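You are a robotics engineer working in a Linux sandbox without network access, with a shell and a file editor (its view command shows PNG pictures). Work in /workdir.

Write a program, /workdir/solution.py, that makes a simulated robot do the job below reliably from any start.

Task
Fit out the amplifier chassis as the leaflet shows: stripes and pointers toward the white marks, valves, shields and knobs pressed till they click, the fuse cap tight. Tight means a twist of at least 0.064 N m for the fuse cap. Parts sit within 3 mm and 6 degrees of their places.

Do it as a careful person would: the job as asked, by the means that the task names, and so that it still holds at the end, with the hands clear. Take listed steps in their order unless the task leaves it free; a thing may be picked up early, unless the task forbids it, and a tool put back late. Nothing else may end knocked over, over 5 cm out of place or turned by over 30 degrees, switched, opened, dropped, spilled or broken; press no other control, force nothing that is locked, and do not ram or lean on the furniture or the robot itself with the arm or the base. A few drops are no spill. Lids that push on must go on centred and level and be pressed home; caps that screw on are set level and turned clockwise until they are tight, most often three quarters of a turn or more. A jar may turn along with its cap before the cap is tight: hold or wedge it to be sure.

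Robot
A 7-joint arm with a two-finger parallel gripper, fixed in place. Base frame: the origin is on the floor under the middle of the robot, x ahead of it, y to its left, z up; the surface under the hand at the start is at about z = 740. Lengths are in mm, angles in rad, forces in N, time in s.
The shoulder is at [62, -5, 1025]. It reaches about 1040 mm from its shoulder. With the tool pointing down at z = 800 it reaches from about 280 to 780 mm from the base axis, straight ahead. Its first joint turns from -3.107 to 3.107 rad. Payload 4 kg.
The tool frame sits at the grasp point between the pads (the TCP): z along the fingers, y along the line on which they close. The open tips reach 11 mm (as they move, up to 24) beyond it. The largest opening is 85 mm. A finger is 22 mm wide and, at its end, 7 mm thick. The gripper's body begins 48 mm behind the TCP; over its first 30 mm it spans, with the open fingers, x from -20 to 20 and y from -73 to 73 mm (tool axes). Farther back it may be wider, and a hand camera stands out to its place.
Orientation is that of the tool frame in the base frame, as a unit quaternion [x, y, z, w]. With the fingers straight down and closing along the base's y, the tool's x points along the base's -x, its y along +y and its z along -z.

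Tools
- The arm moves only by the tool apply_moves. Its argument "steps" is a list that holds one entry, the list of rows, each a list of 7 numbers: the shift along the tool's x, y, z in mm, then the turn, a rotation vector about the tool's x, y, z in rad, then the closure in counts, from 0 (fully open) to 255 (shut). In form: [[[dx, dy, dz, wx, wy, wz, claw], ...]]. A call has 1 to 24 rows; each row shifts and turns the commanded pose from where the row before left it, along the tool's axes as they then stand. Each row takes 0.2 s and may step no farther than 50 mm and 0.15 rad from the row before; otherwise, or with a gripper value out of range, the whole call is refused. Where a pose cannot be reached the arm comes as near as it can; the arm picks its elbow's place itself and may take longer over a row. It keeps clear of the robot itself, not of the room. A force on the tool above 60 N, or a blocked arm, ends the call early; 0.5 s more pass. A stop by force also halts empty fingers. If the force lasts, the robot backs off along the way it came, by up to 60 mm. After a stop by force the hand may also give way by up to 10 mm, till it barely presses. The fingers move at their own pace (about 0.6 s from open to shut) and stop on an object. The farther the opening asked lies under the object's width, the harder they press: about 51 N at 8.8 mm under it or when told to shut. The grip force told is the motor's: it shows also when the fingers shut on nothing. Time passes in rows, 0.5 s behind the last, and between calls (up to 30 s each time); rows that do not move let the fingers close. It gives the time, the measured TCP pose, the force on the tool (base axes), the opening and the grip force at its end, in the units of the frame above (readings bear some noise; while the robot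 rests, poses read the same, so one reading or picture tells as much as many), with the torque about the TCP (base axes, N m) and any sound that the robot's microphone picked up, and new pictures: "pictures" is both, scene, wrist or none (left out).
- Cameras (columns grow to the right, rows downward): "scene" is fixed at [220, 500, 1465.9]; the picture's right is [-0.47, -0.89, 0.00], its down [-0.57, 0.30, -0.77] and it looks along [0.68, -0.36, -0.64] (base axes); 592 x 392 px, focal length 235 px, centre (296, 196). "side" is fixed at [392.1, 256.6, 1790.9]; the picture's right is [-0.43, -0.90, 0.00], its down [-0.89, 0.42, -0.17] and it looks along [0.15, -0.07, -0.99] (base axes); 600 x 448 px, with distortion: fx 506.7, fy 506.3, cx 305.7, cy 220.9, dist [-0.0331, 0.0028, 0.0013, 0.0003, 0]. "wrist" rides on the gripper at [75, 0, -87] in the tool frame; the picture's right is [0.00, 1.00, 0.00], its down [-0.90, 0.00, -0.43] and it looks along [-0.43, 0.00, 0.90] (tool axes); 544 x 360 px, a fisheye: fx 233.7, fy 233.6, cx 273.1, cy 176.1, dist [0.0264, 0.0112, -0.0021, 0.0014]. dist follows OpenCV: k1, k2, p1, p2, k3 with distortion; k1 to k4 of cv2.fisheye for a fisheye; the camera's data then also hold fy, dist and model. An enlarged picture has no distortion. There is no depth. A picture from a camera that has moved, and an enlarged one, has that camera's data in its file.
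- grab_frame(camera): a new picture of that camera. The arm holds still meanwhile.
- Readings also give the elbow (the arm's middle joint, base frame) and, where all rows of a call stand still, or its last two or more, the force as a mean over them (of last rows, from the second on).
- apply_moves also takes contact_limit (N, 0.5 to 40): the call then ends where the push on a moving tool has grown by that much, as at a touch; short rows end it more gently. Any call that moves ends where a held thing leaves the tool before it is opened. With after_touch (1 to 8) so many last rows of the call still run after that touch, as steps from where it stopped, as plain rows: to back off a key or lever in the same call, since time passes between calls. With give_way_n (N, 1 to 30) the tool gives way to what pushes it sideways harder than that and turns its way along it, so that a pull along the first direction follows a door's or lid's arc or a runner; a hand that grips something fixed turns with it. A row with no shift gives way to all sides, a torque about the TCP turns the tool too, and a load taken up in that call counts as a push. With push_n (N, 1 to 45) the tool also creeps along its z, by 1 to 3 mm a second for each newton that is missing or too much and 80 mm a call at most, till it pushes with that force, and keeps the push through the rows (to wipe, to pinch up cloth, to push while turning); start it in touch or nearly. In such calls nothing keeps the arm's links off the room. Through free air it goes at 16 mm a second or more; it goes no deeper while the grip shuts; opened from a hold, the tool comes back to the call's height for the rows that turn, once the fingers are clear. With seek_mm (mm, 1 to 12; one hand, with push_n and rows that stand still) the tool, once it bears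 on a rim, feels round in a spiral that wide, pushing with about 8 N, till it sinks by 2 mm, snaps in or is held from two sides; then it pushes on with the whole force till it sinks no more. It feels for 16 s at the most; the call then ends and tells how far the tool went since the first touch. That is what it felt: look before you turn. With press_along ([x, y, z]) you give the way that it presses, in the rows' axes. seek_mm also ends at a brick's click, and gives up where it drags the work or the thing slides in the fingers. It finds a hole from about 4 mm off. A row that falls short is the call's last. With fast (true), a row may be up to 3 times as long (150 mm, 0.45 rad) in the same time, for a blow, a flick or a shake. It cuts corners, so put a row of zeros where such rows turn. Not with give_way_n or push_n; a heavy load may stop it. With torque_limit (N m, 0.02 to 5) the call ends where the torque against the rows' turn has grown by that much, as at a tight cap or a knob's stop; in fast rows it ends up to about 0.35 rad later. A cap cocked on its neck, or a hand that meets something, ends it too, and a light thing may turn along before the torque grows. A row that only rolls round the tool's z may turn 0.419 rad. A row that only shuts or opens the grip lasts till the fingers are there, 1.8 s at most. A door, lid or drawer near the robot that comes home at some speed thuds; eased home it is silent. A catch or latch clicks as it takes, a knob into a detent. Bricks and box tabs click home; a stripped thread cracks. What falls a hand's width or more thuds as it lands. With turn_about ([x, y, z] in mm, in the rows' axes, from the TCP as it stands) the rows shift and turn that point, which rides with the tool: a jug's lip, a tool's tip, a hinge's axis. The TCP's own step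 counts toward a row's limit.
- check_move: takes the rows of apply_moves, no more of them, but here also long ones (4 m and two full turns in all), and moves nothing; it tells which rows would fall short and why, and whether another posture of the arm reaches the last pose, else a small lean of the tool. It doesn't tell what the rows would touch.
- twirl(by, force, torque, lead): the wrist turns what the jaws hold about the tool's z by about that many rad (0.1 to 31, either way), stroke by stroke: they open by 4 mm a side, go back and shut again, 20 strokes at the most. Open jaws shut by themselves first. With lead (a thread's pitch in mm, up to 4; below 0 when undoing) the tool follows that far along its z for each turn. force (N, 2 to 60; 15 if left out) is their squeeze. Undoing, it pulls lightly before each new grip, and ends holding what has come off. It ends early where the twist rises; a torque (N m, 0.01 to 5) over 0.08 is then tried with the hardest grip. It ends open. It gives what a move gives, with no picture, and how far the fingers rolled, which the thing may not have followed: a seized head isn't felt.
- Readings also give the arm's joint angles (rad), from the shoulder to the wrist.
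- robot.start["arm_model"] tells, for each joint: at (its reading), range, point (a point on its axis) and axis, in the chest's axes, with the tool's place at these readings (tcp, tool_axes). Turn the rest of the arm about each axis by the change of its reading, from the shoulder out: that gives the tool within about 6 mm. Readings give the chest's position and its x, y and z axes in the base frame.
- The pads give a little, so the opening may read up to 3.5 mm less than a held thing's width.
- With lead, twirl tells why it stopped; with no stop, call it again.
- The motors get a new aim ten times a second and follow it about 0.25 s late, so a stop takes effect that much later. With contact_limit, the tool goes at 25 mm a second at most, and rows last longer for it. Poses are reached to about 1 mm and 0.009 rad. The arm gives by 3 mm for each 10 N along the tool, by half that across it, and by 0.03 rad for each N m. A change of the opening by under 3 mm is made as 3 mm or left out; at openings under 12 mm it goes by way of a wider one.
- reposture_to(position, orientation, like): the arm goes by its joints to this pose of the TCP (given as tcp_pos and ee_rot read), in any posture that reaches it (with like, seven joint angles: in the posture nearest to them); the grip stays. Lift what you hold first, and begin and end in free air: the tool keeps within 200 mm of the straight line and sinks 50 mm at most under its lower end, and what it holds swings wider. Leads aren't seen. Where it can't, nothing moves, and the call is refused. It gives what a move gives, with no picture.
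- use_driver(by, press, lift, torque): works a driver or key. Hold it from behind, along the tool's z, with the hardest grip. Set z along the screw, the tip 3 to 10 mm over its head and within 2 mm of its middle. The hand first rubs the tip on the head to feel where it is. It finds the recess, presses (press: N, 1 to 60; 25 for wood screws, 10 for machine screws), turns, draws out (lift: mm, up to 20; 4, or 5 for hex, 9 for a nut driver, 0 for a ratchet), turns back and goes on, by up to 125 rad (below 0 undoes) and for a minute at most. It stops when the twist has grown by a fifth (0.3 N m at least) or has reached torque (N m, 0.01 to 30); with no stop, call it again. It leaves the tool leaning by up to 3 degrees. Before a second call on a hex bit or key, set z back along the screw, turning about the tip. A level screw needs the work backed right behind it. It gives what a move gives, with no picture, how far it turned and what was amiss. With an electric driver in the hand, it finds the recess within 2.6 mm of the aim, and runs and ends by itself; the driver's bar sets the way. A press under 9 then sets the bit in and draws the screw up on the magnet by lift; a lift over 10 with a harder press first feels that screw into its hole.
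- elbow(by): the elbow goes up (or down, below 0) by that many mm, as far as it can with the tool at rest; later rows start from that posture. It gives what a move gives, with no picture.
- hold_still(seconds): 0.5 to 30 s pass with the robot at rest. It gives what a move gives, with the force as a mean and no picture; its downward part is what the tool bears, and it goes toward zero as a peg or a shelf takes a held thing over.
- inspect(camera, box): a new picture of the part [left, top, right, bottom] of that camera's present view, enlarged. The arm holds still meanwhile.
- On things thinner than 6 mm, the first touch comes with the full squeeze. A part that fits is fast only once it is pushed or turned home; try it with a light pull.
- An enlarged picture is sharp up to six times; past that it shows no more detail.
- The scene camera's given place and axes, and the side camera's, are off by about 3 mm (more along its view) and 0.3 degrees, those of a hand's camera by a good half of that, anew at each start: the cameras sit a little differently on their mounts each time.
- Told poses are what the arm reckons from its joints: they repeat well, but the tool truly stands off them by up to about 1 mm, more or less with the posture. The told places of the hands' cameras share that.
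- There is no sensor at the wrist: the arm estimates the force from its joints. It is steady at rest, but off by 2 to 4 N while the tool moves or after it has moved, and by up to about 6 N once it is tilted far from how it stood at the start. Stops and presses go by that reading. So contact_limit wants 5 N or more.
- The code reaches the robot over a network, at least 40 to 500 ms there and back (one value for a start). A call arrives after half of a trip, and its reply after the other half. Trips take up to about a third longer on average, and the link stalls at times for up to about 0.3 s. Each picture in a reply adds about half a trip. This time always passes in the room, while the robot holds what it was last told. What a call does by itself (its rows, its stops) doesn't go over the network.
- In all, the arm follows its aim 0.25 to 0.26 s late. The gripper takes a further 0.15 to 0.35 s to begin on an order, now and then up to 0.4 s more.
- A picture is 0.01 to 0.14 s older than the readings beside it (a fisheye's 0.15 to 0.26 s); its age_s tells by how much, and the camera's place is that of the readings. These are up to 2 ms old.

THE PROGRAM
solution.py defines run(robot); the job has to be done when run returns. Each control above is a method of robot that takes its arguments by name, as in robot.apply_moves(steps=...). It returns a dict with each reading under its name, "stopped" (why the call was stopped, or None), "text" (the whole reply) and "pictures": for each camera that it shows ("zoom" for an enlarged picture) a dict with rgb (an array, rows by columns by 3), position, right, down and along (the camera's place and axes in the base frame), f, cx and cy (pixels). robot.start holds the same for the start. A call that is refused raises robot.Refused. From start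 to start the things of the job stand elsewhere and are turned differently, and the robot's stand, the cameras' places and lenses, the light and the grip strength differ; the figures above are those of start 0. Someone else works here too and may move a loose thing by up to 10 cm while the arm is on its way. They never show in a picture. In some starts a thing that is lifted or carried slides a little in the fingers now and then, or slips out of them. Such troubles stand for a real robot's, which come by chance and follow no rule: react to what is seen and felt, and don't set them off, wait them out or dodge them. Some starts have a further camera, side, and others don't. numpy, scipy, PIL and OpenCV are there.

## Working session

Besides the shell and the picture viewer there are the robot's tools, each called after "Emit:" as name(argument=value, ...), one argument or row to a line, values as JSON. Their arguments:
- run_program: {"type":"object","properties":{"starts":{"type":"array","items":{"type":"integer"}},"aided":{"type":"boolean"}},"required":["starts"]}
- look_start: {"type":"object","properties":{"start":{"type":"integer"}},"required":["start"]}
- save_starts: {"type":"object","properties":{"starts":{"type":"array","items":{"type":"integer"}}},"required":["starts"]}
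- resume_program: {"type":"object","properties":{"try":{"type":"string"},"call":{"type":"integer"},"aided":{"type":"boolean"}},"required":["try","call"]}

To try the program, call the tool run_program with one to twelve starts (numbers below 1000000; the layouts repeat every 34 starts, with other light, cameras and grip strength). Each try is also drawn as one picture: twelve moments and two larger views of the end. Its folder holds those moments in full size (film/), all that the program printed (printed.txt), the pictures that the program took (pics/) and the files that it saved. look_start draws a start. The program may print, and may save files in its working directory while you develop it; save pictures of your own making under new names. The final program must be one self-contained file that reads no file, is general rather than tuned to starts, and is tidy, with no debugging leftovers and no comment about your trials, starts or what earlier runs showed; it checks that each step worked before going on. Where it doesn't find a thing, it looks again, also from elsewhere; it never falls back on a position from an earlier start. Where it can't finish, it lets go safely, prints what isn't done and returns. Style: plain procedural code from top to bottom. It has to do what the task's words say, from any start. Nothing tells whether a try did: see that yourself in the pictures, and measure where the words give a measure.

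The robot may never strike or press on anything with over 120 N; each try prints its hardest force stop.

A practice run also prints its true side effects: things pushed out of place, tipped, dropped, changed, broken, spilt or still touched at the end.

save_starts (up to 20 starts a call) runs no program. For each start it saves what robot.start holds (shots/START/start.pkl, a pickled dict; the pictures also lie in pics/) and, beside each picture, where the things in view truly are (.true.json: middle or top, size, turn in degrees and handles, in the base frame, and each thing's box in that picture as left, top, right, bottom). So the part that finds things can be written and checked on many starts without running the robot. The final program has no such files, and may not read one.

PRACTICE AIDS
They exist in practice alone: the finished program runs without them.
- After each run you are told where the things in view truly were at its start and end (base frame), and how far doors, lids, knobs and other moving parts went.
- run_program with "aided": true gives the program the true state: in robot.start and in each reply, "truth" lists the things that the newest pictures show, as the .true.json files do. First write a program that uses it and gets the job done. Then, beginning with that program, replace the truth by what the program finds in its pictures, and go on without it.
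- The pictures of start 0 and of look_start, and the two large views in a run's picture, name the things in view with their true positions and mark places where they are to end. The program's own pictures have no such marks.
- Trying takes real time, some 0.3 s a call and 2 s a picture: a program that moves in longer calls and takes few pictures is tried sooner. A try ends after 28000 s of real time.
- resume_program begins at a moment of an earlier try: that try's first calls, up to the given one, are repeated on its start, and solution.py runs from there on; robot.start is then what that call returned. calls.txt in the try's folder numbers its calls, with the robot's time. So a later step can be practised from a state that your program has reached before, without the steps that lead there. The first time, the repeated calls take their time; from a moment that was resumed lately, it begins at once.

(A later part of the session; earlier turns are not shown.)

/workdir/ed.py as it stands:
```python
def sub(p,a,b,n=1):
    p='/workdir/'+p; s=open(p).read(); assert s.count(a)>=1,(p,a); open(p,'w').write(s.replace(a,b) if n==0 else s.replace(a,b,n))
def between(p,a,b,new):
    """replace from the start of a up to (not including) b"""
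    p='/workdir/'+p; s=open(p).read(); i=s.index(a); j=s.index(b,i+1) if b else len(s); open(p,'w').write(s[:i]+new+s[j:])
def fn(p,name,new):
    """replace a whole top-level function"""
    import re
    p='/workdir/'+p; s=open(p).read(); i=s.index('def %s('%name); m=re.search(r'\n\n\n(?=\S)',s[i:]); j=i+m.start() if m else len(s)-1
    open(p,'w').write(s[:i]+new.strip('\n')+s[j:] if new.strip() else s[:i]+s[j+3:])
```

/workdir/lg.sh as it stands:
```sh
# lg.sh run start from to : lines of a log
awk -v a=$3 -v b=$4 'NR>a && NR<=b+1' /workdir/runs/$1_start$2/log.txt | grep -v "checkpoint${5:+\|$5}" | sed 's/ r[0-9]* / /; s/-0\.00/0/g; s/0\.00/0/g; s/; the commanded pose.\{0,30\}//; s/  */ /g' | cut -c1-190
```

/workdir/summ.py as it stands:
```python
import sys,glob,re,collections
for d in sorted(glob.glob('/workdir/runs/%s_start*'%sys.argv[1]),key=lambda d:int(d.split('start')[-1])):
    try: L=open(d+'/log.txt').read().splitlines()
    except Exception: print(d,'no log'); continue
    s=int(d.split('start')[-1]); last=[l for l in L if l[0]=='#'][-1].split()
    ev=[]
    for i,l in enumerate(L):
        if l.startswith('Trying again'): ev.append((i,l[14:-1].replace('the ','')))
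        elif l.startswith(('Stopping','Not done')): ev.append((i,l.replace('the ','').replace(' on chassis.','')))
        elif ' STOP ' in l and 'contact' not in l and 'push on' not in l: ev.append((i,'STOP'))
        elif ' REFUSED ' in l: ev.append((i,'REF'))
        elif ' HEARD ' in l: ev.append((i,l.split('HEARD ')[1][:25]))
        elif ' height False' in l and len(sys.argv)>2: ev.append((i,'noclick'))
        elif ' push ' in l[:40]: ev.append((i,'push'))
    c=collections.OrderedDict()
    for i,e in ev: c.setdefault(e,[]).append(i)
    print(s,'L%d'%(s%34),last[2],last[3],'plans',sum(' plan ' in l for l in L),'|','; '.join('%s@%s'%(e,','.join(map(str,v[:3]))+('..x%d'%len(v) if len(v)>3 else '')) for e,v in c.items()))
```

```bash
cd /workdir; free -m; cat /sys/fs/cgroup/memory.max /sys/fs/cgroup/memory.peak /sys/fs/cgroup/memory.events 2>/dev/null; nproc; dmesg 2>/dev/null | tail -5; ls runs | grep ^019; python3 summ.py 019 | cut -c1-1100; for s in 119 107; do tail -3 runs/019_start$s/printed.txt; tail -2 runs/019_start$s/log.txt; done
```

```text
               total        used        free      shared  buff/cache   available
Mem:            3984         314        3735          13         116        3670
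Swap:              0           0           0
2
019_start102
019_start103
019_start104
019_start105
019_start106
019_start107
019_start108
019_start109
019_start110
019_start112
019_start114
019_start119
102 L0 t400 r1871 plans 0 | 
103 L1 t154 r789 plans 0 | 
104 L2 t88 r128 plans 0 | 
105 L3 t422 r1495 plans 0 | 
106 L4 t100 r129 plans 0 | 
107 L5 t275 r1270 plans 0 | 
108 L6 t58 r91 plans 0 | 
109 L7 t55 r348 plans 0 | 
110 L8 t60 r688 plans 0 | 
112 L10 t8763 r10320 plans 35 | preamp is not in its seat@170; REF@235,236,440..x67; shield did not go home@254; fuse has shifted too far in fingers@306; push@315,329,359..x24; knob is no longer where it was@350; pop, pop@365; pop@382,526; hand cannot get at fuse@421,535,563..x4; hand met something on its way to knob@624,629,634; knob would not go into its seat@661,714,740..x8; no free way for arm@678; knob has shifted too far in fingers@854; knob did not stay where it was put@895; Not done: rectifier at (61, 42)@949; Not done: fuse at (143, -35)@950; Not done: cap at (143, -35)@951
114 L12 t8147 r10559 plans 34 | rectifier would not go into its seat@86,143,180; REF@282,410,411..x6; preamp is not in its seat@324; STOP@353,674,695..x4; thud@354,774; shield slipped out of fingers@355; fuse is not in its seat@440; hand cannot get at fuse@467,480,485..x25; push@471,602,639; knob slipped out of fingers@675,696,775; knob did not stay where it was put@687; hand met something on its way to knob@711,716,721..x5; fingers did not close on knob as planned@748; hand cannot get at knob@781,785,789..x16; Not done: fuse at (143, -35)@842; Not done: cap at (143, -35)@843; Not done: knob at (36, -35)@844
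119 L17 t96 r131 plans 0 | 
#7 c25 t70 r106 candidate rectifier 0.42 [678.89 341.42 799.74]
#8 c35 t96 r131 examine rectifier 0.33 <678.4 341.8 749.0 z(0.00 -0.01 1.00) yaw-3.7>
#20 c80 t275 r1268 refit board [0.59] [ 0.14 -0.98  0.01]
#21 c80 t275 r1270 candidate cap 0.47 [718.99 426.02 748.51]
```

```bash
cd /workdir
sh lg.sh 019 112 0 260 "candidate\|refit\|lean 1\|lean 24\|ends\|still there\|stripe\|gripped" | cut -c1-150 | head -120
```

```text
#0 c9 t15 fixture chassis 0.61 <509.8 -486.8 782.6 z(0 0 1.00) yaw-22.5>
#1 c9 t15 fixture leaflet 0.46 <348.9 -340.5 737.6 z(0 0 1.00) yaw44.7>
#2 c9 t15 fixture rack 0.34 <292.0 -610.3 739.4 z(0 0 1.00) yaw-134.7>
#3 c9 t15 fixture board 0.38 <691.6 -215.7 738.2 z(0 0 1.00) yaw45.0>
#4 c15 t43 calibrated 3 <509.1 -485.7 786.7 z(0 0 1.00) yaw-22.3> [-0.56 1.58 -1.98]
#8 c30 t84 examine power 0.20 <222.1 -586.6 748.5 z(0 0 1.00) yaw-10.5>
#9 c37 t98 examine power 0.21 <222.4 -586.5 748.4 z(0 0 1.00) yaw0.9>
#10 c44 t144 examine power 0.23 <222.5 -586.4 748.4 z(0 0 1.00) yaw-1.8>
#12 c54 t176 examine power 0.22 <316.9 -587.7 748.6 z(0 0 1.00) yaw2.7>
#14 c64 t214 examine preamp 0.29 <365.2 -636.0 752.5 z(0 0 1.00) yaw8.3>
#16 c76 t298 examine preamp 0.22 <319.2 -682.8 752.2 z(-0.01 0 1.00) yaw-0.4>
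#18 c83 t316 examine preamp 0.22 <270.5 -634.5 752.5 z(0 0 1.00) yaw-12.3>
#22 c102 t426 examine cap 0.71 <796.6 -280.5 749.0 z(0.65 -0.76 0.02) yaw-131.7>
#25 c110 t446 examine knob 0.56 <734.0 -263.1 747.7 z(0 0.01 1.00) yaw-131.6>
#27 c120 t468 examine knob 0.56 <668.2 -288.7 746.5 z(-0.37 -0.38 0.84) yaw-41.4>
#29 c132 t656 examine shield 0.65 <738.7 -385.8 753.6 z(1.00 0.07 0) yaw-85.2>
#32 c141 t679 examine shield 0.65 <689.8 -134.7 761.6 z(-0.84 0.54 -0.01) yaw79.8>
#35 c148 t698 examine shield 0.63 <701.4 -192.0 761.3 z(-0.69 0.72 -0.01) yaw-136.2>
#38 c155 t720 examine fuse 0.47 <723.5 -294.1 747.4 z(-0.01 -0.02 1.00) yaw-0.3>
#48 c173 t771 examine rectifier 0.22 <269.1 -539.9 749.4 z(0 0 1.00) yaw-6.0>
#49 c182 t789 examine rectifier 0.24 <269.0 -539.9 749.2 z(0 0 1.00) yaw-1.2>
#50 c191 t808 examine rectifier 0.25 <269.1 -539.9 749.2 z(0 0 1.00) yaw4.5>
#107 c406 t1398 plan power 2.33 0,0 <0.0 0.0 67.9 z(0 0 -1.00) yaw-90.0> -63,42
#110 c422 t1429 grip power [0.35 0.28] <-1.1 0.4 0.5 z(0 0 1.00) yaw0.0> <466.9 -421.8 826.9 z(0 0 1.00) yaw-22.2>
#111 c423 t1429 chassis [0.76] [0.84] [ 0.46 0.05 -0.02] <509.5 -485.8 786.6 z(0 0 1.00) yaw-22.3>
#112 c428 t1436 touched 7.27
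#116 c432 t1442 lean 31 [-0.3 0.5 -7.5] [-3.3, 1.6, 12.8] snap
#117 c433 t1443 height True <-0.8 -0.2 -0.2 z(0 0 1.00) yaw-0.1>
#124 c455 t1482 plan power 4.65 0,0 <0.0 0.0 67.9 z(0 0 -1.00) yaw-90.0> None
#127 c470 t1511 grip power [0.38 0.41] <-0.8 -0.5 -4.5 z(0.01 0.08 1.00) yaw-0.0> <540.6 -296.8 764.6 z(0 0.08 1.00) yaw-0.1>
#128 c472 t1515 put down -3.91
#129 c484 t1538 examine power 0.63 <540.8 -297.4 739.7 z(0 0 1.00) yaw3.1>
#133 c486 t1544 plan power 2.33 2,1 <0.0 0.0 75.9 z(0 0 -1.00) yaw-60.0> -2,42
#136 c498 t1566 grip power [0.4 0.36] <-0.9 0.3 0.0 z(0 0 1.00) yaw0.0> <523.4 -444.4 836.6 z(0 0 1.00) yaw-22.4>
#137 c499 t1566 chassis [0.71] [0.73] [ 0.4 -0.56 -0.1 ] <509.2 -486.3 786.6 z(0 0 1.00) yaw-22.3>
#138 c504 t1574 touched 7.59
#142 c508 t1580 lean 31 [ 0. 0.6 -8. ] [-3.2, 1.9, 16.5] snap
#143 c509 t1581 height True <-0.8 0.2 -0.4 z(0 0 1.00) yaw0.2>
#146 c512 t1585 plan preamp 2.19 0,16 <0.0 5.9 41.5 z(0 -0.26 -0.97) yaw-90.0> -136,-35
#149 c525 t1608 grip preamp [0.34 0.29] <-0.6 -0.2 0.0 z(0 0 1.00) yaw0.0> <370.9 -465.9 826.3 z(0 -0.01 1.00) yaw-22.2>
#150 c526 t1608 chassis [0.67] [0.44] [0.15 0.19 0.09] <509.3 -485.5 786.7 z(0 0 1.00) yaw-22.3>
#151 c531 t1617 touched 7.95
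#157 c537 t1625 height True <-0.3 -0.9 -0.0 z(0 0.01 1.00) yaw-0.0>
#159 c540 t1630 plan preamp 2.19 0,17 <0.0 5.9 47.5 z(0 -0.26 -0.97) yaw-90.0> -80,-35
#162 c555 t1654 grip preamp [0.26 0.29] <0.1 7.3 -9.4 z(0 -0.18 0.98) yaw-0.0> <425.9 -480.3 817.2 z(-0.07 -0.16 0.98) yaw-22.3>
#163 c556 t1654 chassis [0.64] [0.48] [-0.05 0.09 0.04] <509.1 -485.6 786.7 z(0 0 1.00) yaw-22.3>
#164 c559 t1659 touched -1.80
#166 c562 t1662 grip preamp [0.33 0.35] <-0.7 -3.9 7.6 z(0 -0.01 1.00) yaw-0.0> <420.5 -490.9 789.7 z(0 -0.01 1.00) yaw-22.0>
#167 c562 t1662 height False <-0.7 -3.7 3.3 z(0.01 -0.01 1.00) yaw0.4>
#169 c574 t1687 examine preamp 0.10 <435.7 -466.6 793.8 z(-0.41 -0.59 0.69) yaw-3.5>
Trying again: the preamp is not in its seat.
#177 c593 t1735 examine preamp 0.66 <421.8 -487.3 806.4 z(0.48 0.85 -0.22) yaw-149.6>
#178 c593 t1735 plan preamp 2.33 0,0 <0.0 0.0 42.3 z(0 0 -1.00) yaw-90.0> -24,-35
#181 c605 t1759 grip preamp [0.3 0.29] <-0.9 0.2 -0.1 z(0 0 1.00) yaw0.0> <473.5 -507.9 826.8 z(-0.01 0 1.00) yaw-22.3>
#182 c606 t1759 chassis [0.57] [0.31] [ 0.03 -0.38 -0.01] <509.0 -486.0 786.7 z(0 0 1.00) yaw-22.3>
#183 c609 t1765 touched 6.53
#188 c614 t1772 height True <-0.4 0.1 -0.3 z(0 0 1.00) yaw0.1>
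#190 c617 t1776 plan preamp -0.29 6,200 <-21.8 0.0 29.7 z(0.97 0 0.26) yaw180.0> None
#193 c631 t1817 grip preamp [0.59 0.45] <-0.2 -0.7 -1.7 z(0 0 1.00) yaw-0.0> <524.4 -323.7 779.8 z(0.50 0.87 0) yaw64.0>
#194 c633 t1822 put down -0.71
#195 c645 t1846 examine preamp 0.65 <521.7 -320.7 749.9 z(0.51 0.86 0) yaw-30.5>
#197 c645 t1846 plan preamp 0.55 7,57 <-16.6 -4.4 46.1 z(0.48 0.13 -0.87) yaw-165.0> -80,-35
#200 c661 t1879 grip preamp [0.31 0.33] <2.8 1.6 -2.1 z(0.01 0 1.00) yaw-0.0> <423.9 -484.9 824.4 z(0.01 0.01 1.00) yaw37.5>
#201 c662 t1879 chassis [0.5] [0.44] [ 0.24 -0.12 0.07] <509.3 -485.9 786.7 z(0 0 1.00) yaw-22.3>
#202 c667 t1887 touched 5.50
#206 c672 t1892 grip preamp [0.49 0.44] <-0.2 0.4 -0.0 z(0 0 1.00) yaw-0.0> <421.6 -488.1 791.8 z(0 0 1.00) yaw37.1>
#207 c672 t1892 height False <-0.8 -0.4 5.4 z(0 0 1.00) yaw59.5>
#208 c674 t1894 grip preamp [0.55 0.45] <-0.3 0.3 0.1 z(0 0 1.00) yaw-0.0> <421.5 -487.5 822.0 z(0 0 1.00) yaw37.1>
#209 c675 t1894 chassis [0.49] [0.4] [ 0.28 -0.17 0.07] <509.3 -485.9 786.7 z(0 0 1.00) yaw-22.3>
#210 c680 t1902 touched 5.36
#211 c681 t1914 sought 1.66 stopped in row 1: it sank and bears again, or is held from two sides
#215 c686 t1922 height True <0.3 5.5 -1.4 z(-0.06 -0.01 1.00) yaw61.2>
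#218 c689 t1926 plan shield 0.89 18,132 <18.5 -0.0 48.2 z(-0.97 0 -0.26) yaw180.0> -136,-35
#221 c707 t1968 grip shield [0.6 0.54] <1.1 1.2 -1.1 z(-0.01 0 1.00) yaw-0.0> <369.5 -466.0 874.7 z(0 0 1.00) yaw-157.5>
#222 c708 t1968 chassis [0.39] [0.22] [ 1.51 -0.71 0.09] <510.2 -486.9 786.7 z(0 0 1.00) yaw-22.4>
#223 c713 t1978 touched 6.44
#228 c718 t1985 lean 31 [ 0. 0. -6.6] [-6.7, -0.1, 24.7] 
#229 c719 t1986 lean 38 [ 0.4 0.3 -7.6] [-5.6, 0.3, 27.8] snap
#230 c720 t1988 height True <0.3 -0.2 -1.1 z(-0.01 0 1.00) yaw-135.3>
#232 c723 t1992 plan shield -0.06 1,101 <-4.8 18.1 63.0 z(0.22 -0.84 -0.50) yaw-75.0> -24,-35
#235 c738 t2020 REFUSED reposture_to it found no way there; nothing moved [-0.09 0.72 -0.09 1.58 0.83 0.68 1.77] [-1.22 0.55 0. 1.88 1.38 -0.71 -0.83]
#236 c740 t2025 REFUSED reposture_to it found no way there; nothing moved [-0.66 0.64 -0.06 1.72 1.06 -0.01 0.53] [-1.22 0.55 0. 1.88 1.38 -0.71 -0.83
#237 c744 t2034 grip shield [0.43 0.4 ] <-1.3 0.0 -0.7 z(0 -0.01 1.00) yaw0.0> <473.7 -508.7 875.9 z(0 0 1.00) yaw52.5>
#238 c745 t2034 chassis [0.48] [0.19] [ 0.46 -0.99 0.02] <509.1 -486.8 786.7 z(0 0 1.00) yaw-22.4>
#239 c750 t2045 touched 4.59
#244 c755 t2052 lean 31 [ 0.1 -0.4 -4.3] [-0.1, 1.3, 22.3] 
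#245 c756 t2053 lean 38 [ 0.2 -0.4 -4.4] [-0.7, 0.7, 27.4] 
#246 c757 t2054 lean 45 [ 0.1 -0.4 -4.4] [-1.0, 2.2, 32.6] 
#247 c758 t2056 lean 52 [ 0.1 -0.4 -4.5] [-1.5, 2.9, 37.6] 
#248 c759 t2057 lean 59 [ 0.2 -0.3 -4.6] [-2.1, 3.3, 42.7] 
#249 c761 t2058 grip shield [0.49 0.42] <0.1 -0.8 -0.4 z(0 0.01 1.00) yaw-0.0> <472.7 -509.6 788.7 z(0.01 0 1.00) yaw52.7>
#250 c761 t2058 height False <-0.8 -0.8 2.4 z(0.01 0.01 1.00) yaw75.2>
#252 c773 t2090 examine shield 0.40 <474.4 -509.2 786.3 z(0 -0.01 1.00) yaw-24.1>
Trying again: the shield did not go home.
#256 c774 t2093 plan shield 1.26 7,4 <0.0 0.0 55.9 z(0 0 -1.00) yaw-165.0> -80,-35
#259 c788 t2129 grip shield [0.65 0.56] <-0.6 0.8 0.3 z(0.01 0 1.00) yaw0.0> <422.4 -487.4 876.6 z(-0.01 0.01 1.00) yaw112.5>
#260 c789 t2129 chassis [0.62] [0.44] [ 0.54 -0.34 -0.01] <509.4 -486.2 786.6 z(0 0 1.00) yaw-22.3>
```

```bash
cd /workdir && sh lg.sh 019 112 252 254 | cut -c1-150; sh lg.sh 019 112 261 400 "candidate\|refit\|lean 1\|lean 24\|ends\|still there\|stripe\|gripped\|chassis" | cut -c1-150 | head -75
```

```text
#252 c773 t2090 examine shield 0.40 <474.4 -509.2 786.3 z(0 -0.01 1.00) yaw-24.1>
#253 c773 t2090 ends 0.55 [0.89 0.95 0.85 0. 0. 0. ] [ 0.8 0.62 0.63 -0. -0. -0. ]
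Trying again: the shield did not go home.
#261 c794 t2139 touched 6.80
#265 c799 t2144 grip shield [0.63 0.51] <-0.3 0.2 0.2 z(0.01 0 1.00) yaw-0.0> <422.8 -487.7 792.9 z(-0.01 0.01 1.00) yaw112.6>
#266 c799 t2144 height False <-0.1 -0.4 6.7 z(-0.01 0.01 1.00) yaw134.8>
#267 c801 t2147 grip shield [0.7 0.57] <-0.1 0.0 0.0 z(0 0 1.00) yaw-0.0> <423.5 -488.4 873.3 z(-0.01 0.01 1.00) yaw112.6>
#269 c807 t2157 touched 6.67
#270 c808 t2161 sought 0.07 stopped in row 1: it sank and bears again, or is held from two sides
#274 c813 t2168 lean 31 [ 0.6 -0.4 -1.2] [-2.7, 1.2, 24.2] 
#275 c814 t2170 lean 38 [ 0.4 0.4 -6.4] [-1.9, 1.6, 22.8] snap
#276 c815 t2171 height True <-0.4 -1.3 -6.4 z(0 0 1.00) yaw134.8>
#278 c818 t2176 plan shield 2.51 7,204 <-17.8 -4.8 15.8 z(0.93 0.25 0.26) yaw-165.0> None
#281 c834 t2217 grip shield [0.66 0.55] <-0.2 -1.2 -0.5 z(0 0 1.00) yaw-0.0> <524.2 -324.8 783.5 z(0.50 0.87 0) yaw-30.7>
#282 c836 t2222 put down 1.31
#283 c848 t2244 examine shield 0.74 <526.8 -325.5 753.0 z(0.50 0.87 0.01) yaw149.8>
#286 c848 t2244 plan shield 0.26 4,61 <-12.1 7.0 67.7 z(0.43 -0.25 -0.87) yaw150.0> -24,-35
#289 c866 t2284 grip shield [0.75 0.64] <-0.6 1.3 -0.6 z(0.01 0 1.00) yaw0.0> <474.4 -506.6 875.6 z(0 -0.01 1.00) yaw-82.4>
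#291 c872 t2294 touched 1.26
#295 c876 t2299 lean 31 [ 0.5 -0.7 -2.5] [-2.9, 2.3, 23.4] 
#296 c877 t2301 lean 31 [ 0.6 -0.6 -2.7] [-3.8, 2.3, 26.3] 
#297 c878 t2302 lean 38 [ 0.3 -0.3 -3.7] [-3.9, 2.5, 29.7] snap
#298 c879 t2304 height True <1.2 -0.7 -2.3 z(0 0 1.00) yaw-60.5>
#301 c882 t2308 plan fuse 0.04 3,18 <-4.1 4.1 47.2 z(0.35 -0.35 -0.87) yaw-45.0> 143,-35
#304 c898 t2337 grip fuse [0.07 0.23] <13.9 -14.3 22.6 z(-0.35 0.35 0.87) yaw4.1> <644.2 -583.0 860.3 z(-0.40 0.30 0.86) yaw11.7>
Trying again: the fuse has shifted too far in the fingers.
#307 c916 t2372 examine fuse 0.05 <562.1 -278.3 759.1 z(-0.34 -0.61 0.72) yaw9.3>
#310 c947 t2462 calibrated 9 <616.5 -538.8 785.6 z(0 0 1.00) yaw-29.5> [-0.56 1.58 -1.98]
#314 c954 t2484 examine fuse 0.52 <562.1 -243.4 742.7 z(0.75 -0.67 0.01) yaw-130.9>
#315 c954 t2484 push [-16.87 -22.35 0. ] <586.2 -238.0 766.0 z(0 0 -1.00) yaw-127.0>
#316 c963 t2501 pushed None [-16.39 -22.1 -0.03]
#321 c984 t2558 examine fuse 0.07 <658.7 -442.4 743.7 z(-0.74 0.61 0.27) yaw-23.8>
#323 c992 t2581 examine fuse 0.09 <554.7 -415.8 789.4 z(-0.04 0.54 0.84) yaw1.6>
#324 c1002 t2605 examine fuse 0.11 <555.3 -400.4 816.5 z(0.22 -0.34 -0.91) yaw164.8>
#325 c1011 t2631 examine fuse 0.07 <554.2 -400.8 809.1 z(0.34 -0.42 -0.84) yaw-160.6>
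#327 c1020 t2655 examine fuse 0.15 <711.5 -294.5 772.6 z(0.83 0 -0.55) yaw169.4>
#328 c1027 t2668 examine fuse 0.16 <713.1 -292.5 770.8 z(0.83 0 -0.56) yaw-176.2>
#329 c1027 t2668 push [-110.33 -64.89 0. ] <747.0 -285.2 786.8 z(0.12 -0.21 -0.97) yaw120.5>
#330 c1038 t2700 pushed None [-111.63 -65.65 0.77]
#336 c1059 t2755 examine fuse 0.11 <768.2 -298.5 763.2 z(0.60 0.62 -0.50) yaw178.7>
#337 c1069 t2779 examine fuse 0.13 <783.5 -283.6 750.8 z(-0.53 -0.67 0.51) yaw21.9>
#338 c1078 t2799 examine fuse 0.11 <776.2 -302.0 772.3 z(0.25 0.44 -0.86) yaw-179.2>
#340 c1086 t2818 examine fuse 0.10 <789.3 -284.2 771.8 z(-0.50 -0.31 -0.81) yaw178.6>
#341 c1095 t2838 examine fuse 0.13 <787.7 -289.5 738.4 z(-0.13 0.44 0.89) yaw0.9>
#342 c1102 t2854 examine fuse 0.12 <790.8 -274.2 740.7 z(0.06 -0.20 0.98) yaw7.4>
#344 c1110 t2871 examine fuse 0.14 <665.8 -276.7 739.3 z(-0.52 -0.83 0.21) yaw4.4>
#345 c1119 t2888 examine fuse 0.13 <669.4 -275.5 738.0 z(-0.55 -0.81 0.19) yaw-0.0>
#346 c1130 t2912 examine fuse 0.24 <667.2 -274.4 739.2 z(-0.29 -0.95 0.12) yaw-14.5>
#347 c1130 t2912 plan knob 5.78 0,60 <0.0 17.4 32.7 z(0 -0.50 -0.87) yaw-90.0> None
#349 c1143 t2946 examine knob 0.08 <667.3 -279.0 750.4 z(-0.62 -0.65 0.43) yaw16.6>
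Trying again: the knob is no longer where it was.
#356 c1165 t2998 examine knob 0.63 <585.3 -304.5 739.5 z(0 -0.01 1.00) yaw-23.5>
#358 c1171 t3016 examine fuse 0.53 <570.5 -285.3 742.7 z(-0.80 0.60 -0.01) yaw-155.0>
#359 c1171 t3016 push [-73. -0.59 0. ] <594.9 -275.4 765.8 z(0 0 -1.00) yaw-179.5>
#360 c1181 t3050 pushed None [-72.19 -0.23 0.36]
#365 c1196 t3073 HEARD pop, pop
#366 c1202 t3098 examine fuse 0.08 <356.8 -380.5 738.6 z(-0.31 0.60 0.74) yaw-2.0>
#368 c1210 t3117 examine fuse 0.05 <633.8 -306.7 741.6 z(0.58 0.61 0.54) yaw8.7>
#370 c1218 t3138 examine fuse 0.10 <636.6 -440.5 737.4 z(-0.09 0.80 0.59) yaw-3.0>
#371 c1227 t3159 examine fuse 0.12 <638.5 -441.3 737.4 z(-0.20 0.80 0.56) yaw1.1>
#372 c1234 t3178 examine fuse 0.10 <631.7 -442.6 742.4 z(-0.08 0.88 0.47) yaw5.5>
#374 c1241 t3193 examine fuse 0.12 <738.9 -294.5 755.5 z(-0.88 0.34 0.34) yaw-30.6>
#375 c1249 t3214 examine fuse 0.12 <712.5 -298.2 771.5 z(0.46 0.66 -0.59) yaw-173.7>
#376 c1256 t3228 examine fuse 0.12 <708.4 -289.4 764.5 z(0.67 0.47 -0.58) yaw-179.7>
#382 c1273 t3271 HEARD pop
#383 c1274 t3276 examine rectifier 0.38 <267.2 -540.2 749.4 z(0 0 1.00) yaw53.7>
#385 c1283 t3299 examine fuse 0.13 <724.7 -307.8 756.0 z(-0.25 0.85 0.46) yaw-18.2>
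#386 c1293 t3320 examine fuse 0.16 <724.4 -307.7 755.9 z(-0.25 0.85 0.47) yaw3.3>
#387 c1293 t3320 push [-72.3 29.27 0. ] <740.1 -302.1 787.6 z(0.22 -0.09 -0.97) yaw-112.0>
#388 c1302 t3354 pushed None [-71.7 29.1 -0.26]
#394 c1324 t3408 examine fuse 0.47 <527.7 -286.7 742.8 z(0.80 -0.60 0.01) yaw52.9>
#395 c1324 t3408 push [-36.78 9.54 0. ] <560.3 -294.2 767.9 z(0.06 0.23 -0.97) yaw75.5>
#396 c1333 t3438 pushed None [-36.88 10.04 -0.44]
```

```bash
cd /workdir && sh lg.sh 019 114 0 470 "candidate\|refit\|lean\|ends\|still there\|gripped\|chassis\|fixture" | sed 's/^\(#[0-9]*\) c[0-9]* /\1 /; s/\(grip [a-z]* \[.*\] <[^>]*>\) <.*/\1/' | cut -c1-130 | head -190
```

```text
#4 t47 calibrated 3 <516.3 -462.2 787.1 z(0 0 1.00) yaw131.8> [ 0.31 -0.95 1.91]
#8 t85 examine rectifier 0.44 <269.8 -541.0 749.6 z(0 0 1.00) yaw4.2>
#10 t136 examine power 0.41 <318.2 -588.9 749.5 z(0 0 1.00) yaw3.8>
#12 t160 examine power 0.39 <223.1 -587.8 749.0 z(0 0 1.00) yaw42.2>
#14 t184 examine preamp 0.36 <366.4 -637.2 752.9 z(0 0 1.00) yaw7.4>
#16 t268 examine preamp 0.54 <379.1 -575.8 750.9 z(-0.28 0.96 -0.01) yaw-164.4>
#18 t287 examine preamp 0.43 <319.1 -684.0 753.1 z(0 0 1.00) yaw6.8>
#22 t393 examine cap 0.65 <822.4 -256.2 749.1 z(0.88 -0.48 0.05) yaw12.6>
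#25 t419 examine knob 0.49 <640.0 -284.3 750.5 z(-0.80 -0.56 -0.21) yaw-149.4>
#27 t440 examine knob 0.49 <735.0 -213.8 747.8 z(0.01 -0.01 1.00) yaw75.4>
#29 t530 examine shield 0.65 <640.0 -115.8 769.9 z(0.70 0.66 -0.26) yaw-144.1>
#32 t546 examine shield 0.65 <591.0 -235.5 761.4 z(0.96 0.27 0) yaw105.0>
#35 t565 examine shield 0.61 <643.3 -150.7 760.9 z(-1.00 -0.05 0) yaw87.3>
#38 t588 examine fuse 0.44 <724.3 -294.6 748.5 z(-0.01 -0.03 1.00) yaw5.6>
#40 t588 stripe [0. 0. 1.66] [ 0.21 -0.48 0.95]
#41 t588 stripe [1.22 0. 0. ] [ 0.63 -0.44 -0.68]
#42 t596 stripe [1.22 0. 0. 0.08] [ 0.63 -0.44 -0.68 0.45]
#43 t604 stripe [1.22 0. 0. 0.08 0. ] [ 0.63 -0.44 -0.68 0.45 0.07]
#44 t611 stripe [1.22 0. 0. 0.08 0. 0. ] [ 0.63 -0.44 -0.68 0.45 0.07 0.3 ]
#45 t619 stripe [1.22 0. 0. 0.08 0. 0. 0. ] [ 0.63 -0.44 -0.68 0.45 0.07 0.3 0.07]
#46 t626 stripe [0. 2.12 0. ] [-0.87 0.95 -0.34]
#47 t626 plan rectifier 1.98 0,0 <0.0 0.0 79.9 z(0 0 -1.00) yaw-90.0> 61,42
#50 t650 grip rectifier [0.2 0.17] <-0.2 1.6 0.3 z(0 -0.01 1.00) yaw-0.0>
#52 t658 touched 8.74
#56 t665 grip rectifier [0.17 0.19] <-0.2 -1.6 -1.2 z(0 0.04 1.00) yaw0.0>
#57 t665 height False <0.3 -1.4 5.3 z(0 0.04 1.00) yaw-0.2>
#58 t667 grip rectifier [0.25 0.18] <0.1 1.3 0.0 z(0 -0.02 1.00) yaw-0.0>
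#60 t676 touched 9.32
#61 t695 sought 5.74 None [0.5, 0.7, -3.3]
#65 t702 grip rectifier [0.15 0.17] <-0.1 -1.1 -0.7 z(0 0.02 1.00) yaw-0.0>
#66 t702 height False <0.2 -2.3 4.5 z(0.01 0.02 1.00) yaw-0.2>
#67 t705 grip rectifier [0.18 0.18] <-0.3 7.0 5.8 z(0 -0.17 0.99) yaw0.0>
#69 t713 touched 14.74
#70 t718 sought 9.53 stopped in row 1: it sank and bears again, or is held from two sides
#75 t728 grip rectifier [0.16 0.16] <-0.0 0.1 0.0 z(0 0 1.00) yaw-0.0>
#76 t728 height False <-0.1 4.6 7.8 z(-0.01 0.01 1.00) yaw-0.3>
#77 t730 grip rectifier [0.18 0.19] <0.3 4.4 1.0 z(0 -0.07 1.00) yaw0.0>
#79 t737 touched 15.34
#80 t754 sought 15.85 None [-1.8, -5.4, 0.4]
#84 t763 grip rectifier [0.15 0.12] <-0.5 -2.0 0.0 z(0 0.02 1.00) yaw-0.0>
#85 t763 height False <-1.2 4.2 15.9 z(0 0.01 1.00) yaw0.1>
Trying again: the rectifier would not go into its seat.
#87 t796 examine rectifier 0.44 <490.3 -98.6 740.4 z(0 0 1.00) yaw156.0>
#89 t799 stripe [1.69 0. 0. ] [ 0.98 -0.85 -1. ]
#90 t799 stripe [1.22 0. 0. ] [ 0.63 -0.44 -0.68]
#91 t805 stripe [1.22 0. 0. 0. ] [ 0.63 -0.44 -0.68 0.45]
#92 t815 stripe [1.22 0. 0. 0. 0. ] [ 0.63 -0.44 -0.68 0.45 0.07]
#93 t825 stripe [1.22 0. 0. 0. 0. 0.67] [ 0.63 -0.44 -0.68 0.45 0.07 0.45]
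#94 t835 stripe [1.22 0. 0. 0. 0. 0.67 0. ] [ 0.63 -0.44 -0.68 0.45 0.07 0.45 0.07]
#95 t845 plan rectifier 1.96 0,2 <0.0 0.0 79.9 z(0 0 -1.00) yaw90.0> 61,42
#98 t872 grip rectifier [0.4 0.32] <0.1 -0.5 0.1 z(0 0 1.00) yaw-0.0>
#100 t881 touched 7.00
#104 t888 grip rectifier [0.37 0.34] <0.1 0.2 0.1 z(0 0 1.00) yaw-0.0>
#105 t888 height False <0.3 0.3 6.0 z(0 0 1.00) yaw0.0>
#106 t890 grip rectifier [0.38 0.35] <0.0 -0.2 0.0 z(0 0 1.00) yaw-0.0>
#108 t899 touched 6.70
#109 t917 sought 5.52 None [-0.9, 0.7, -1.5]
#113 t925 grip rectifier [0.33 0.3 ] <0.3 -0.4 -0.1 z(0 0.01 1.00) yaw0.0>
#114 t925 height False <-0.1 -0.6 5.1 z(0.02 0.01 1.00) yaw0.4>
#115 t927 grip rectifier [0.37 0.32] <0.3 -0.5 -0.1 z(0 0 1.00) yaw-0.0>
#117 t936 touched 8.13
#118 t954 sought 3.65 None [-1.2, -4.1, -3.3]
#128 t971 grip rectifier [0.11 0.24] <0.5 -8.2 -7.3 z(0 -0.01 1.00) yaw0.0>
#129 t971 height False <-1.2 -3.5 -6.7 z(0 0 1.00) yaw-0.9>
#130 t973 grip rectifier [0.22 0.23] <0.5 -1.8 -3.1 z(0 0.05 1.00) yaw0.0>
#132 t982 touched -0.31
#141 t996 grip rectifier [0.24 0.29] <-0.1 8.1 16.3 z(0 0.01 1.00) yaw0.0>
#142 t996 height False <0.1 6.7 14.2 z(0.01 0.01 1.00) yaw-0.2>
Trying again: the rectifier would not go into its seat.
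#144 t1024 examine rectifier 0.42 <486.5 -103.4 740.8 z(0 0 1.00) yaw172.2>
#146 t1027 stripe [0. 0.48 0. ] [-0.82 0.61 -0.79]
#147 t1033 stripe [0. 0.28 0. 1.74] [-0.85 0.65 -0.76 1. ]
#148 t1033 stripe [1.22 0. 0. ] [ 0.63 -0.44 -0.68]
#149 t1038 stripe [1.22 0. 0. 0. ] [ 0.63 -0.44 -0.68 0.45]
#150 t1048 stripe [1.22 0. 0. 0. 0. ] [ 0.63 -0.44 -0.68 0.45 0.07]
#151 t1058 stripe [1.22 0. 0. 0. 0. 0. ] [ 0.63 -0.44 -0.68 0.45 0.07 0.3 ]
#152 t1069 stripe [1.22 0. 0. 0. 0. 0. 0. ] [ 0.63 -0.44 -0.68 0.45 0.07 0.3 0.08]
#153 t1078 plan rectifier 1.55 0,8 <0.0 5.6 79.1 z(0 -0.26 -0.97) yaw-90.0> 61,42
#156 t1106 grip rectifier [0.08 0.13] <-0.1 8.4 -17.8 z(0 -0.11 0.99) yaw0.0>
#158 t1114 touched -1.65
#160 t1117 grip rectifier [0.17 0.14] <0.2 0.3 0.0 z(0 0 1.00) yaw-0.0>
#161 t1117 height False <0.4 1.3 -5.7 z(-0.01 0 1.00) yaw-0.3>
#162 t1120 grip rectifier [0.09 0.12] <0.7 -9.1 3.4 z(0 0.08 1.00) yaw0.0>
#164 t1129 touched -3.17
#166 t1132 grip rectifier [0.16 0.13] <0.1 -0.0 0.0 z(0 0 1.00) yaw-0.0>
#167 t1132 height False <0.1 0.0 -5.1 z(-0.01 0 1.00) yaw-0.1>
#168 t1134 grip rectifier [0.1 0.11] <0.6 -5.4 6.5 z(0 -0.04 1.00) yaw0.0>
#170 t1143 touched -2.40
#172 t1146 grip rectifier [0.16 0.12] <0.0 0.0 -0.0 z(0 0 1.00) yaw-0.0>
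#173 t1146 height False <-0.2 0.2 -5.5 z(0 0 1.00) yaw-0.1>
#174 t1148 grip rectifier [0.16 0.14] <-0.2 -0.4 0.1 z(0 0 1.00) yaw0.0>
#176 t1158 touched -1.61
#178 t1161 grip rectifier [0.16 0.13] <0.1 0.3 0.0 z(0 0 1.00) yaw-0.0>
#179 t1161 height False <0.3 0.4 -5.9 z(0 0 1.00) yaw-0.1>
Trying again: the rectifier would not go into its seat.
#181 t1193 examine rectifier 0.44 <483.9 -88.3 740.4 z(0 0 1.00) yaw6.2>
#182 t1205 examine rectifier 0.44 <484.0 -88.2 740.5 z(-0.01 -0.01 1.00) yaw13.4>
#184 t1209 stripe [0. 0. 0. 0. 0.] [ 0.88 -0.45 -0.47 0.95 0.86]
#185 t1217 stripe [0. 0. 0. 0. 0. 0.] [ 0.88 -0.45 -0.47 0.95 0.86 -0.47]
#186 t1219 stripe [0. 0. 0. 0. 0. 0. 0.] [ 0.88 -0.45 -0.47 0.95 0.86 -0.47 -0.47]
#187 t1232 stripe [0. 0. 0. 0. 0. 0. 0. 0.8] [ 0.41 -0.85 -0.84 0.24 0.44 -0.84 -0.84 0.57]
#188 t1234 stripe [0. 0. 0. 0. 0. 0. 0. 0.8 0.76] [ 0.41 -0.85 -0.84 0.24 0.44 -0.84 -0.84 0.57 0.57]
#189 t1244 stripe [1.22 0. 0. ] [ 0.63 -0.44 -0.68]
#190 t1254 stripe [1.22 0. 0. 0. ] [ 0.63 -0.44 -0.68 0.45]
#191 t1263 stripe [1.22 0. 0. 0. 0. ] [ 0.63 -0.44 -0.68 0.45 0.07]
#192 t1274 stripe [1.22 0. 0. 0. 0. 0. ] [ 0.63 -0.44 -0.68 0.45 0.07 0.31]
#193 t1284 stripe [1.22 0. 0. 0. 0. 0. 0. ] [ 0.63 -0.44 -0.68 0.45 0.07 0.31 0.08]
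#194 t1293 plan power 2.33 0,0 <0.0 0.0 67.9 z(0 0 -1.00) yaw-90.0> -2,42
#197 t1320 grip power [0.48 0.41] <-0.3 1.0 0.8 z(0 0 1.00) yaw-0.0>
#199 t1328 touched 6.89
#204 t1336 height True <0.1 0.2 0.1 z(0 0 1.00) yaw-0.2>
#206 t1340 stripe [0. 0. 0. 0. 0.] [ 0.88 -0.45 -0.47 0.95 0.86]
#207 t1352 stripe [0. 0. 0. 0. 0. 0.] [ 0.88 -0.45 -0.47 0.95 0.86 -0.48]
#208 t1354 stripe [0. 0. 0. 0. 0. 0. 0.] [ 0.88 -0.45 -0.47 0.95 0.86 -0.48 -0.48]
#209 t1366 stripe [0. 0. 0. 0. 0. 0. 0. 0.8] [ 0.41 -0.85 -0.84 0.24 0.44 -0.83 -0.83 0.58]
#210 t1369 stripe [0. 0. 0. 0. 0. 0. 0. 0.8 0.77] [ 0.41 -0.85 -0.84 0.24 0.44 -0.83 -0.83 0.58 0.58]
#211 t1378 stripe [1.22 0. 0. ] [ 0.63 -0.44 -0.68]
#212 t1387 stripe [1.22 0. 0. 0.32] [ 0.63 -0.44 -0.68 0.45]
#213 t1393 stripe [1.22 0. 0. 0.32 0. ] [ 0.63 -0.44 -0.68 0.45 0.08]
#214 t1402 stripe [1.22 0. 0. 0.32 0. 0. ] [ 0.63 -0.44 -0.68 0.45 0.08 0.31]
#215 t1412 stripe [1.22 0. 0. 0.32 0. 0. 0. ] [ 0.63 -0.44 -0.68 0.45 0.08 0.31 0.08]
#216 t1419 plan rectifier 4.09 10,24 <-5.0 -8.6 77.8 z(0.25 0.43 -0.87) yaw60.0> None
#218 t1442 examine rectifier 0.41 <483.7 -88.2 740.2 z(0 0 1.00) yaw-3.6>
#221 t1469 grip rectifier [0.06 0.12] <4.1 7.3 7.1 z(-0.05 -0.08 1.00) yaw-0.1>
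#222 t1474 put down 0.81
#223 t1498 examine rectifier 0.37 <576.3 -22.0 740.5 z(0 0 1.00) yaw-7.5>
#225 t1498 stripe [0. 2.03 0. ] [-0.9 0.96 -0.7 ]
#226 t1498 stripe [1.22 0. 0. ] [ 0.63 -0.44 -0.68]
#227 t1506 stripe [1.22 0. 0. 0.06] [ 0.63 -0.44 -0.68 0.45]
#228 t1515 stripe [1.22 0. 0. 0.06 0. ] [ 0.63 -0.44 -0.68 0.45 0.07]
#229 t1525 stripe [1.22 0. 0. 0.06 0. 0. ] [ 0.63 -0.44 -0.68 0.45 0.07 0.31]
#230 t1536 stripe [1.22 0. 0. 0.06 0. 0. 0. ] [ 0.63 -0.44 -0.68 0.45 0.07 0.31 0.07]
#231 t1544 plan rectifier 1.52 0,44 <0.0 13.0 76.2 z(0 -0.71 -0.71) yaw90.0> 61,42
#234 t1572 grip rectifier [0.45 0.45] <-0.1 -0.6 0.6 z(0 0.01 1.00) yaw0.0>
#236 t1581 touched 10.35
#241 t1589 grip rectifier [0.37 0.36] <0.4 -0.2 -0.3 z(0 0 1.00) yaw-0.0>
#242 t1589 height False <0.7 -0.3 5.3 z(0 0.01 1.00) yaw0.0>
#243 t1592 grip rectifier [0.45 0.4 ] <-0.0 -0.6 0.2 z(0 0 1.00) yaw0.0>
#245 t1600 touched 8.60
#246 t1618 sought 5.65 None [0.2, -0.9, -2.5]
#250 t1625 height True <0.2 0.8 1.8 z(-0.01 0.01 1.00) yaw1.5>
#252 t1630 stripe [1.22 0. 0. ] [ 0.63 -0.44 -0.68]
#253 t1640 stripe [1.22 0. 0. 0.67] [ 0.63 -0.44 -0.68 0.45]
#254 t1650 stripe [1.22 0. 0. 0.67 0. ] [ 0.63 -0.44 -0.68 0.45 0.07]
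#255 t1658 stripe [1.22 0. 0. 0.67 0. 0.02] [ 0.63 -0.44 -0.68 0.45 0.07 0.45]
#256 t1667 stripe [1.22 0. 0. 0.67 0. 0.02 0. ] [ 0.63 -0.44 -0.68 0.45 0.07 0.45 0.07]
#257 t1677 plan power 4.65 0,0 <0.0 0.0 67.9 z(0 0 -1.00) yaw-90.0> None
#260 t1704 grip power [0.51 0.44] <-0.3 1.4 0.3 z(0 0 1.00) yaw0.0>
#261 t1709 put down 0.43
#262 t1727 examine power 0.60 <327.2 -473.7 739.7 z(0 0 1.00) yaw-1.0>
#264 t1727 stripe [0. 0. 2.16] [-0.14 0.16 0.84]
#265 t1727 plan power 2.19 15,21 <0.6 -0.6 77.0 z(-0.18 0.18 -0.97) yaw135.0> -63,42
#268 t1761 grip power [0.59 0.5 ] <-0.8 1.1 0.2 z(0 0 1.00) yaw-0.0>
#270 t1770 touched 6.85
#276 t1779 height True <1.0 -1.1 -0.0 z(0 0 1.00) yaw0.2>
#279 t1783 plan preamp 0.39 21,145 <15.4 15.4 35.3 z(-0.68 -0.68 -0.26) yaw45.0> -136,-35
#282 t1806 REFUSED reposture_to it found no way there; nothing moved [-1.03 0.58 0.03 1.23 0. 1.04 -0.24] [-0.36 0.96 0. 1.04 1.45
#283 t1817 grip preamp [0.41 0.33] <0.2 -0.0 0.2 z(0 0 1.00) yaw0.0>
#285 t1825 touched 7.77
#291 t1834 height True <1.0 -0.7 0.3 z(0 0 1.00) yaw-90.3>
#293 t1838 plan preamp 2.19 20,20 <0.8 0.5 42.5 z(-0.22 -0.13 -0.97) yaw-150.0> -80,-35
#296 t1874 grip preamp [0.28 0.25] <0.6 0.4 0.3 z(0 0 1.00) yaw0.0>
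#298 t1881 touched 7.18
#304 t1890 height True <0.9 0.3 -0.3 z(0 0 1.00) yaw-0.4>
#306 t1895 plan preamp 2.19 0,17 <0.0 5.9 47.5 z(0 -0.26 -0.97) yaw-90.0> -24,-35
#309 t1925 grip preamp [0.27 0.35] <-0.2 10.7 -1.0 z(0 -0.20 0.98) yaw-0.0>
#311 t1933 touched 4.24
#320 t1946 grip preamp [0.42 0.34] <-0.1 -0.1 0.3 z(0 0.01 1.00) yaw0.0>
#321 t1946 height False <1.2 -0.2 4.4 z(-0.01 0 1.00) yaw-0.0>
#323 t1972 examine preamp 0.08 <556.0 -464.9 850.4 z(-0.02 0.10 -0.99) yaw163.7>
Trying again: the preamp is not in its seat.
#329 t2030 examine preamp 0.45 <564.1 -474.8 796.5 z(-0.84 -0.55 0.01) yaw121.0>
#330 t2030 plan preamp 0.98 18,160 <21.8 -0.0 29.0 z(-1.00 0 0) yaw180.0> None
#333 t2076 grip preamp [0.5 0.41] <-0.3 0.1 0.5 z(0 0 1.00) yaw-0.0>
#334 t2081 put down 0.30
#335 t2100 examine preamp 0.54 <550.1 -12.0 749.7 z(0 -1.00 0) yaw-177.0>
#337 t2100 plan preamp -0.23 6,99 <-22.1 0.0 49.2 z(0.87 0 -0.50) yaw-0.0> -24,-35
#340 t2128 grip preamp [0.42 0.37] <-0.7 -0.1 -0.5 z(0 0 1.00) yaw-0.0>
#342 t2136 touched 5.52
#347 t2144 height True <0.4 0.8 -0.8 z(0 -0.01 1.00) yaw105.1>
#350 t2148 plan shield 0.79 5,131 <-17.8 4.8 38.2 z(0.93 -0.25 -0.26) yaw-15.0> -24,-35
#353 t2180 STOP reposture_to the held thing left the tool1 -90.1 934.1] [2.1 0.3 0.1] [-0.08 0.84 0.1 1.27 -0.5 0.23 0.59]
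#354 t2180 HEARD thud
Trying again: the shield slipped out of the fingers.
#358 t2230 examine shield 0.66 <700.8 -51.9 753.5 z(0.63 -0.78 0.01) yaw34.0>
#360 t2230 plan shield 0.31 6,130 <-18.5 0.0 31.2 z(0.97 0 -0.26) yaw-0.0> -24,-35
#363 t2261 grip shield [0.69 0.56] <-1.2 -0.1 -1.0 z(0.01 0 1.00) yaw0.0>
#365 t2272 touched 6.08
#370 t2279 height True <0.9 0.3 -1.5 z(0 0 1.00) yaw134.7>
#372 t2284 plan shield 2.95 5,129 <-20.7 5.6 58.2 z(0.93 -0.25 -0.26) yaw-15.0> None
```

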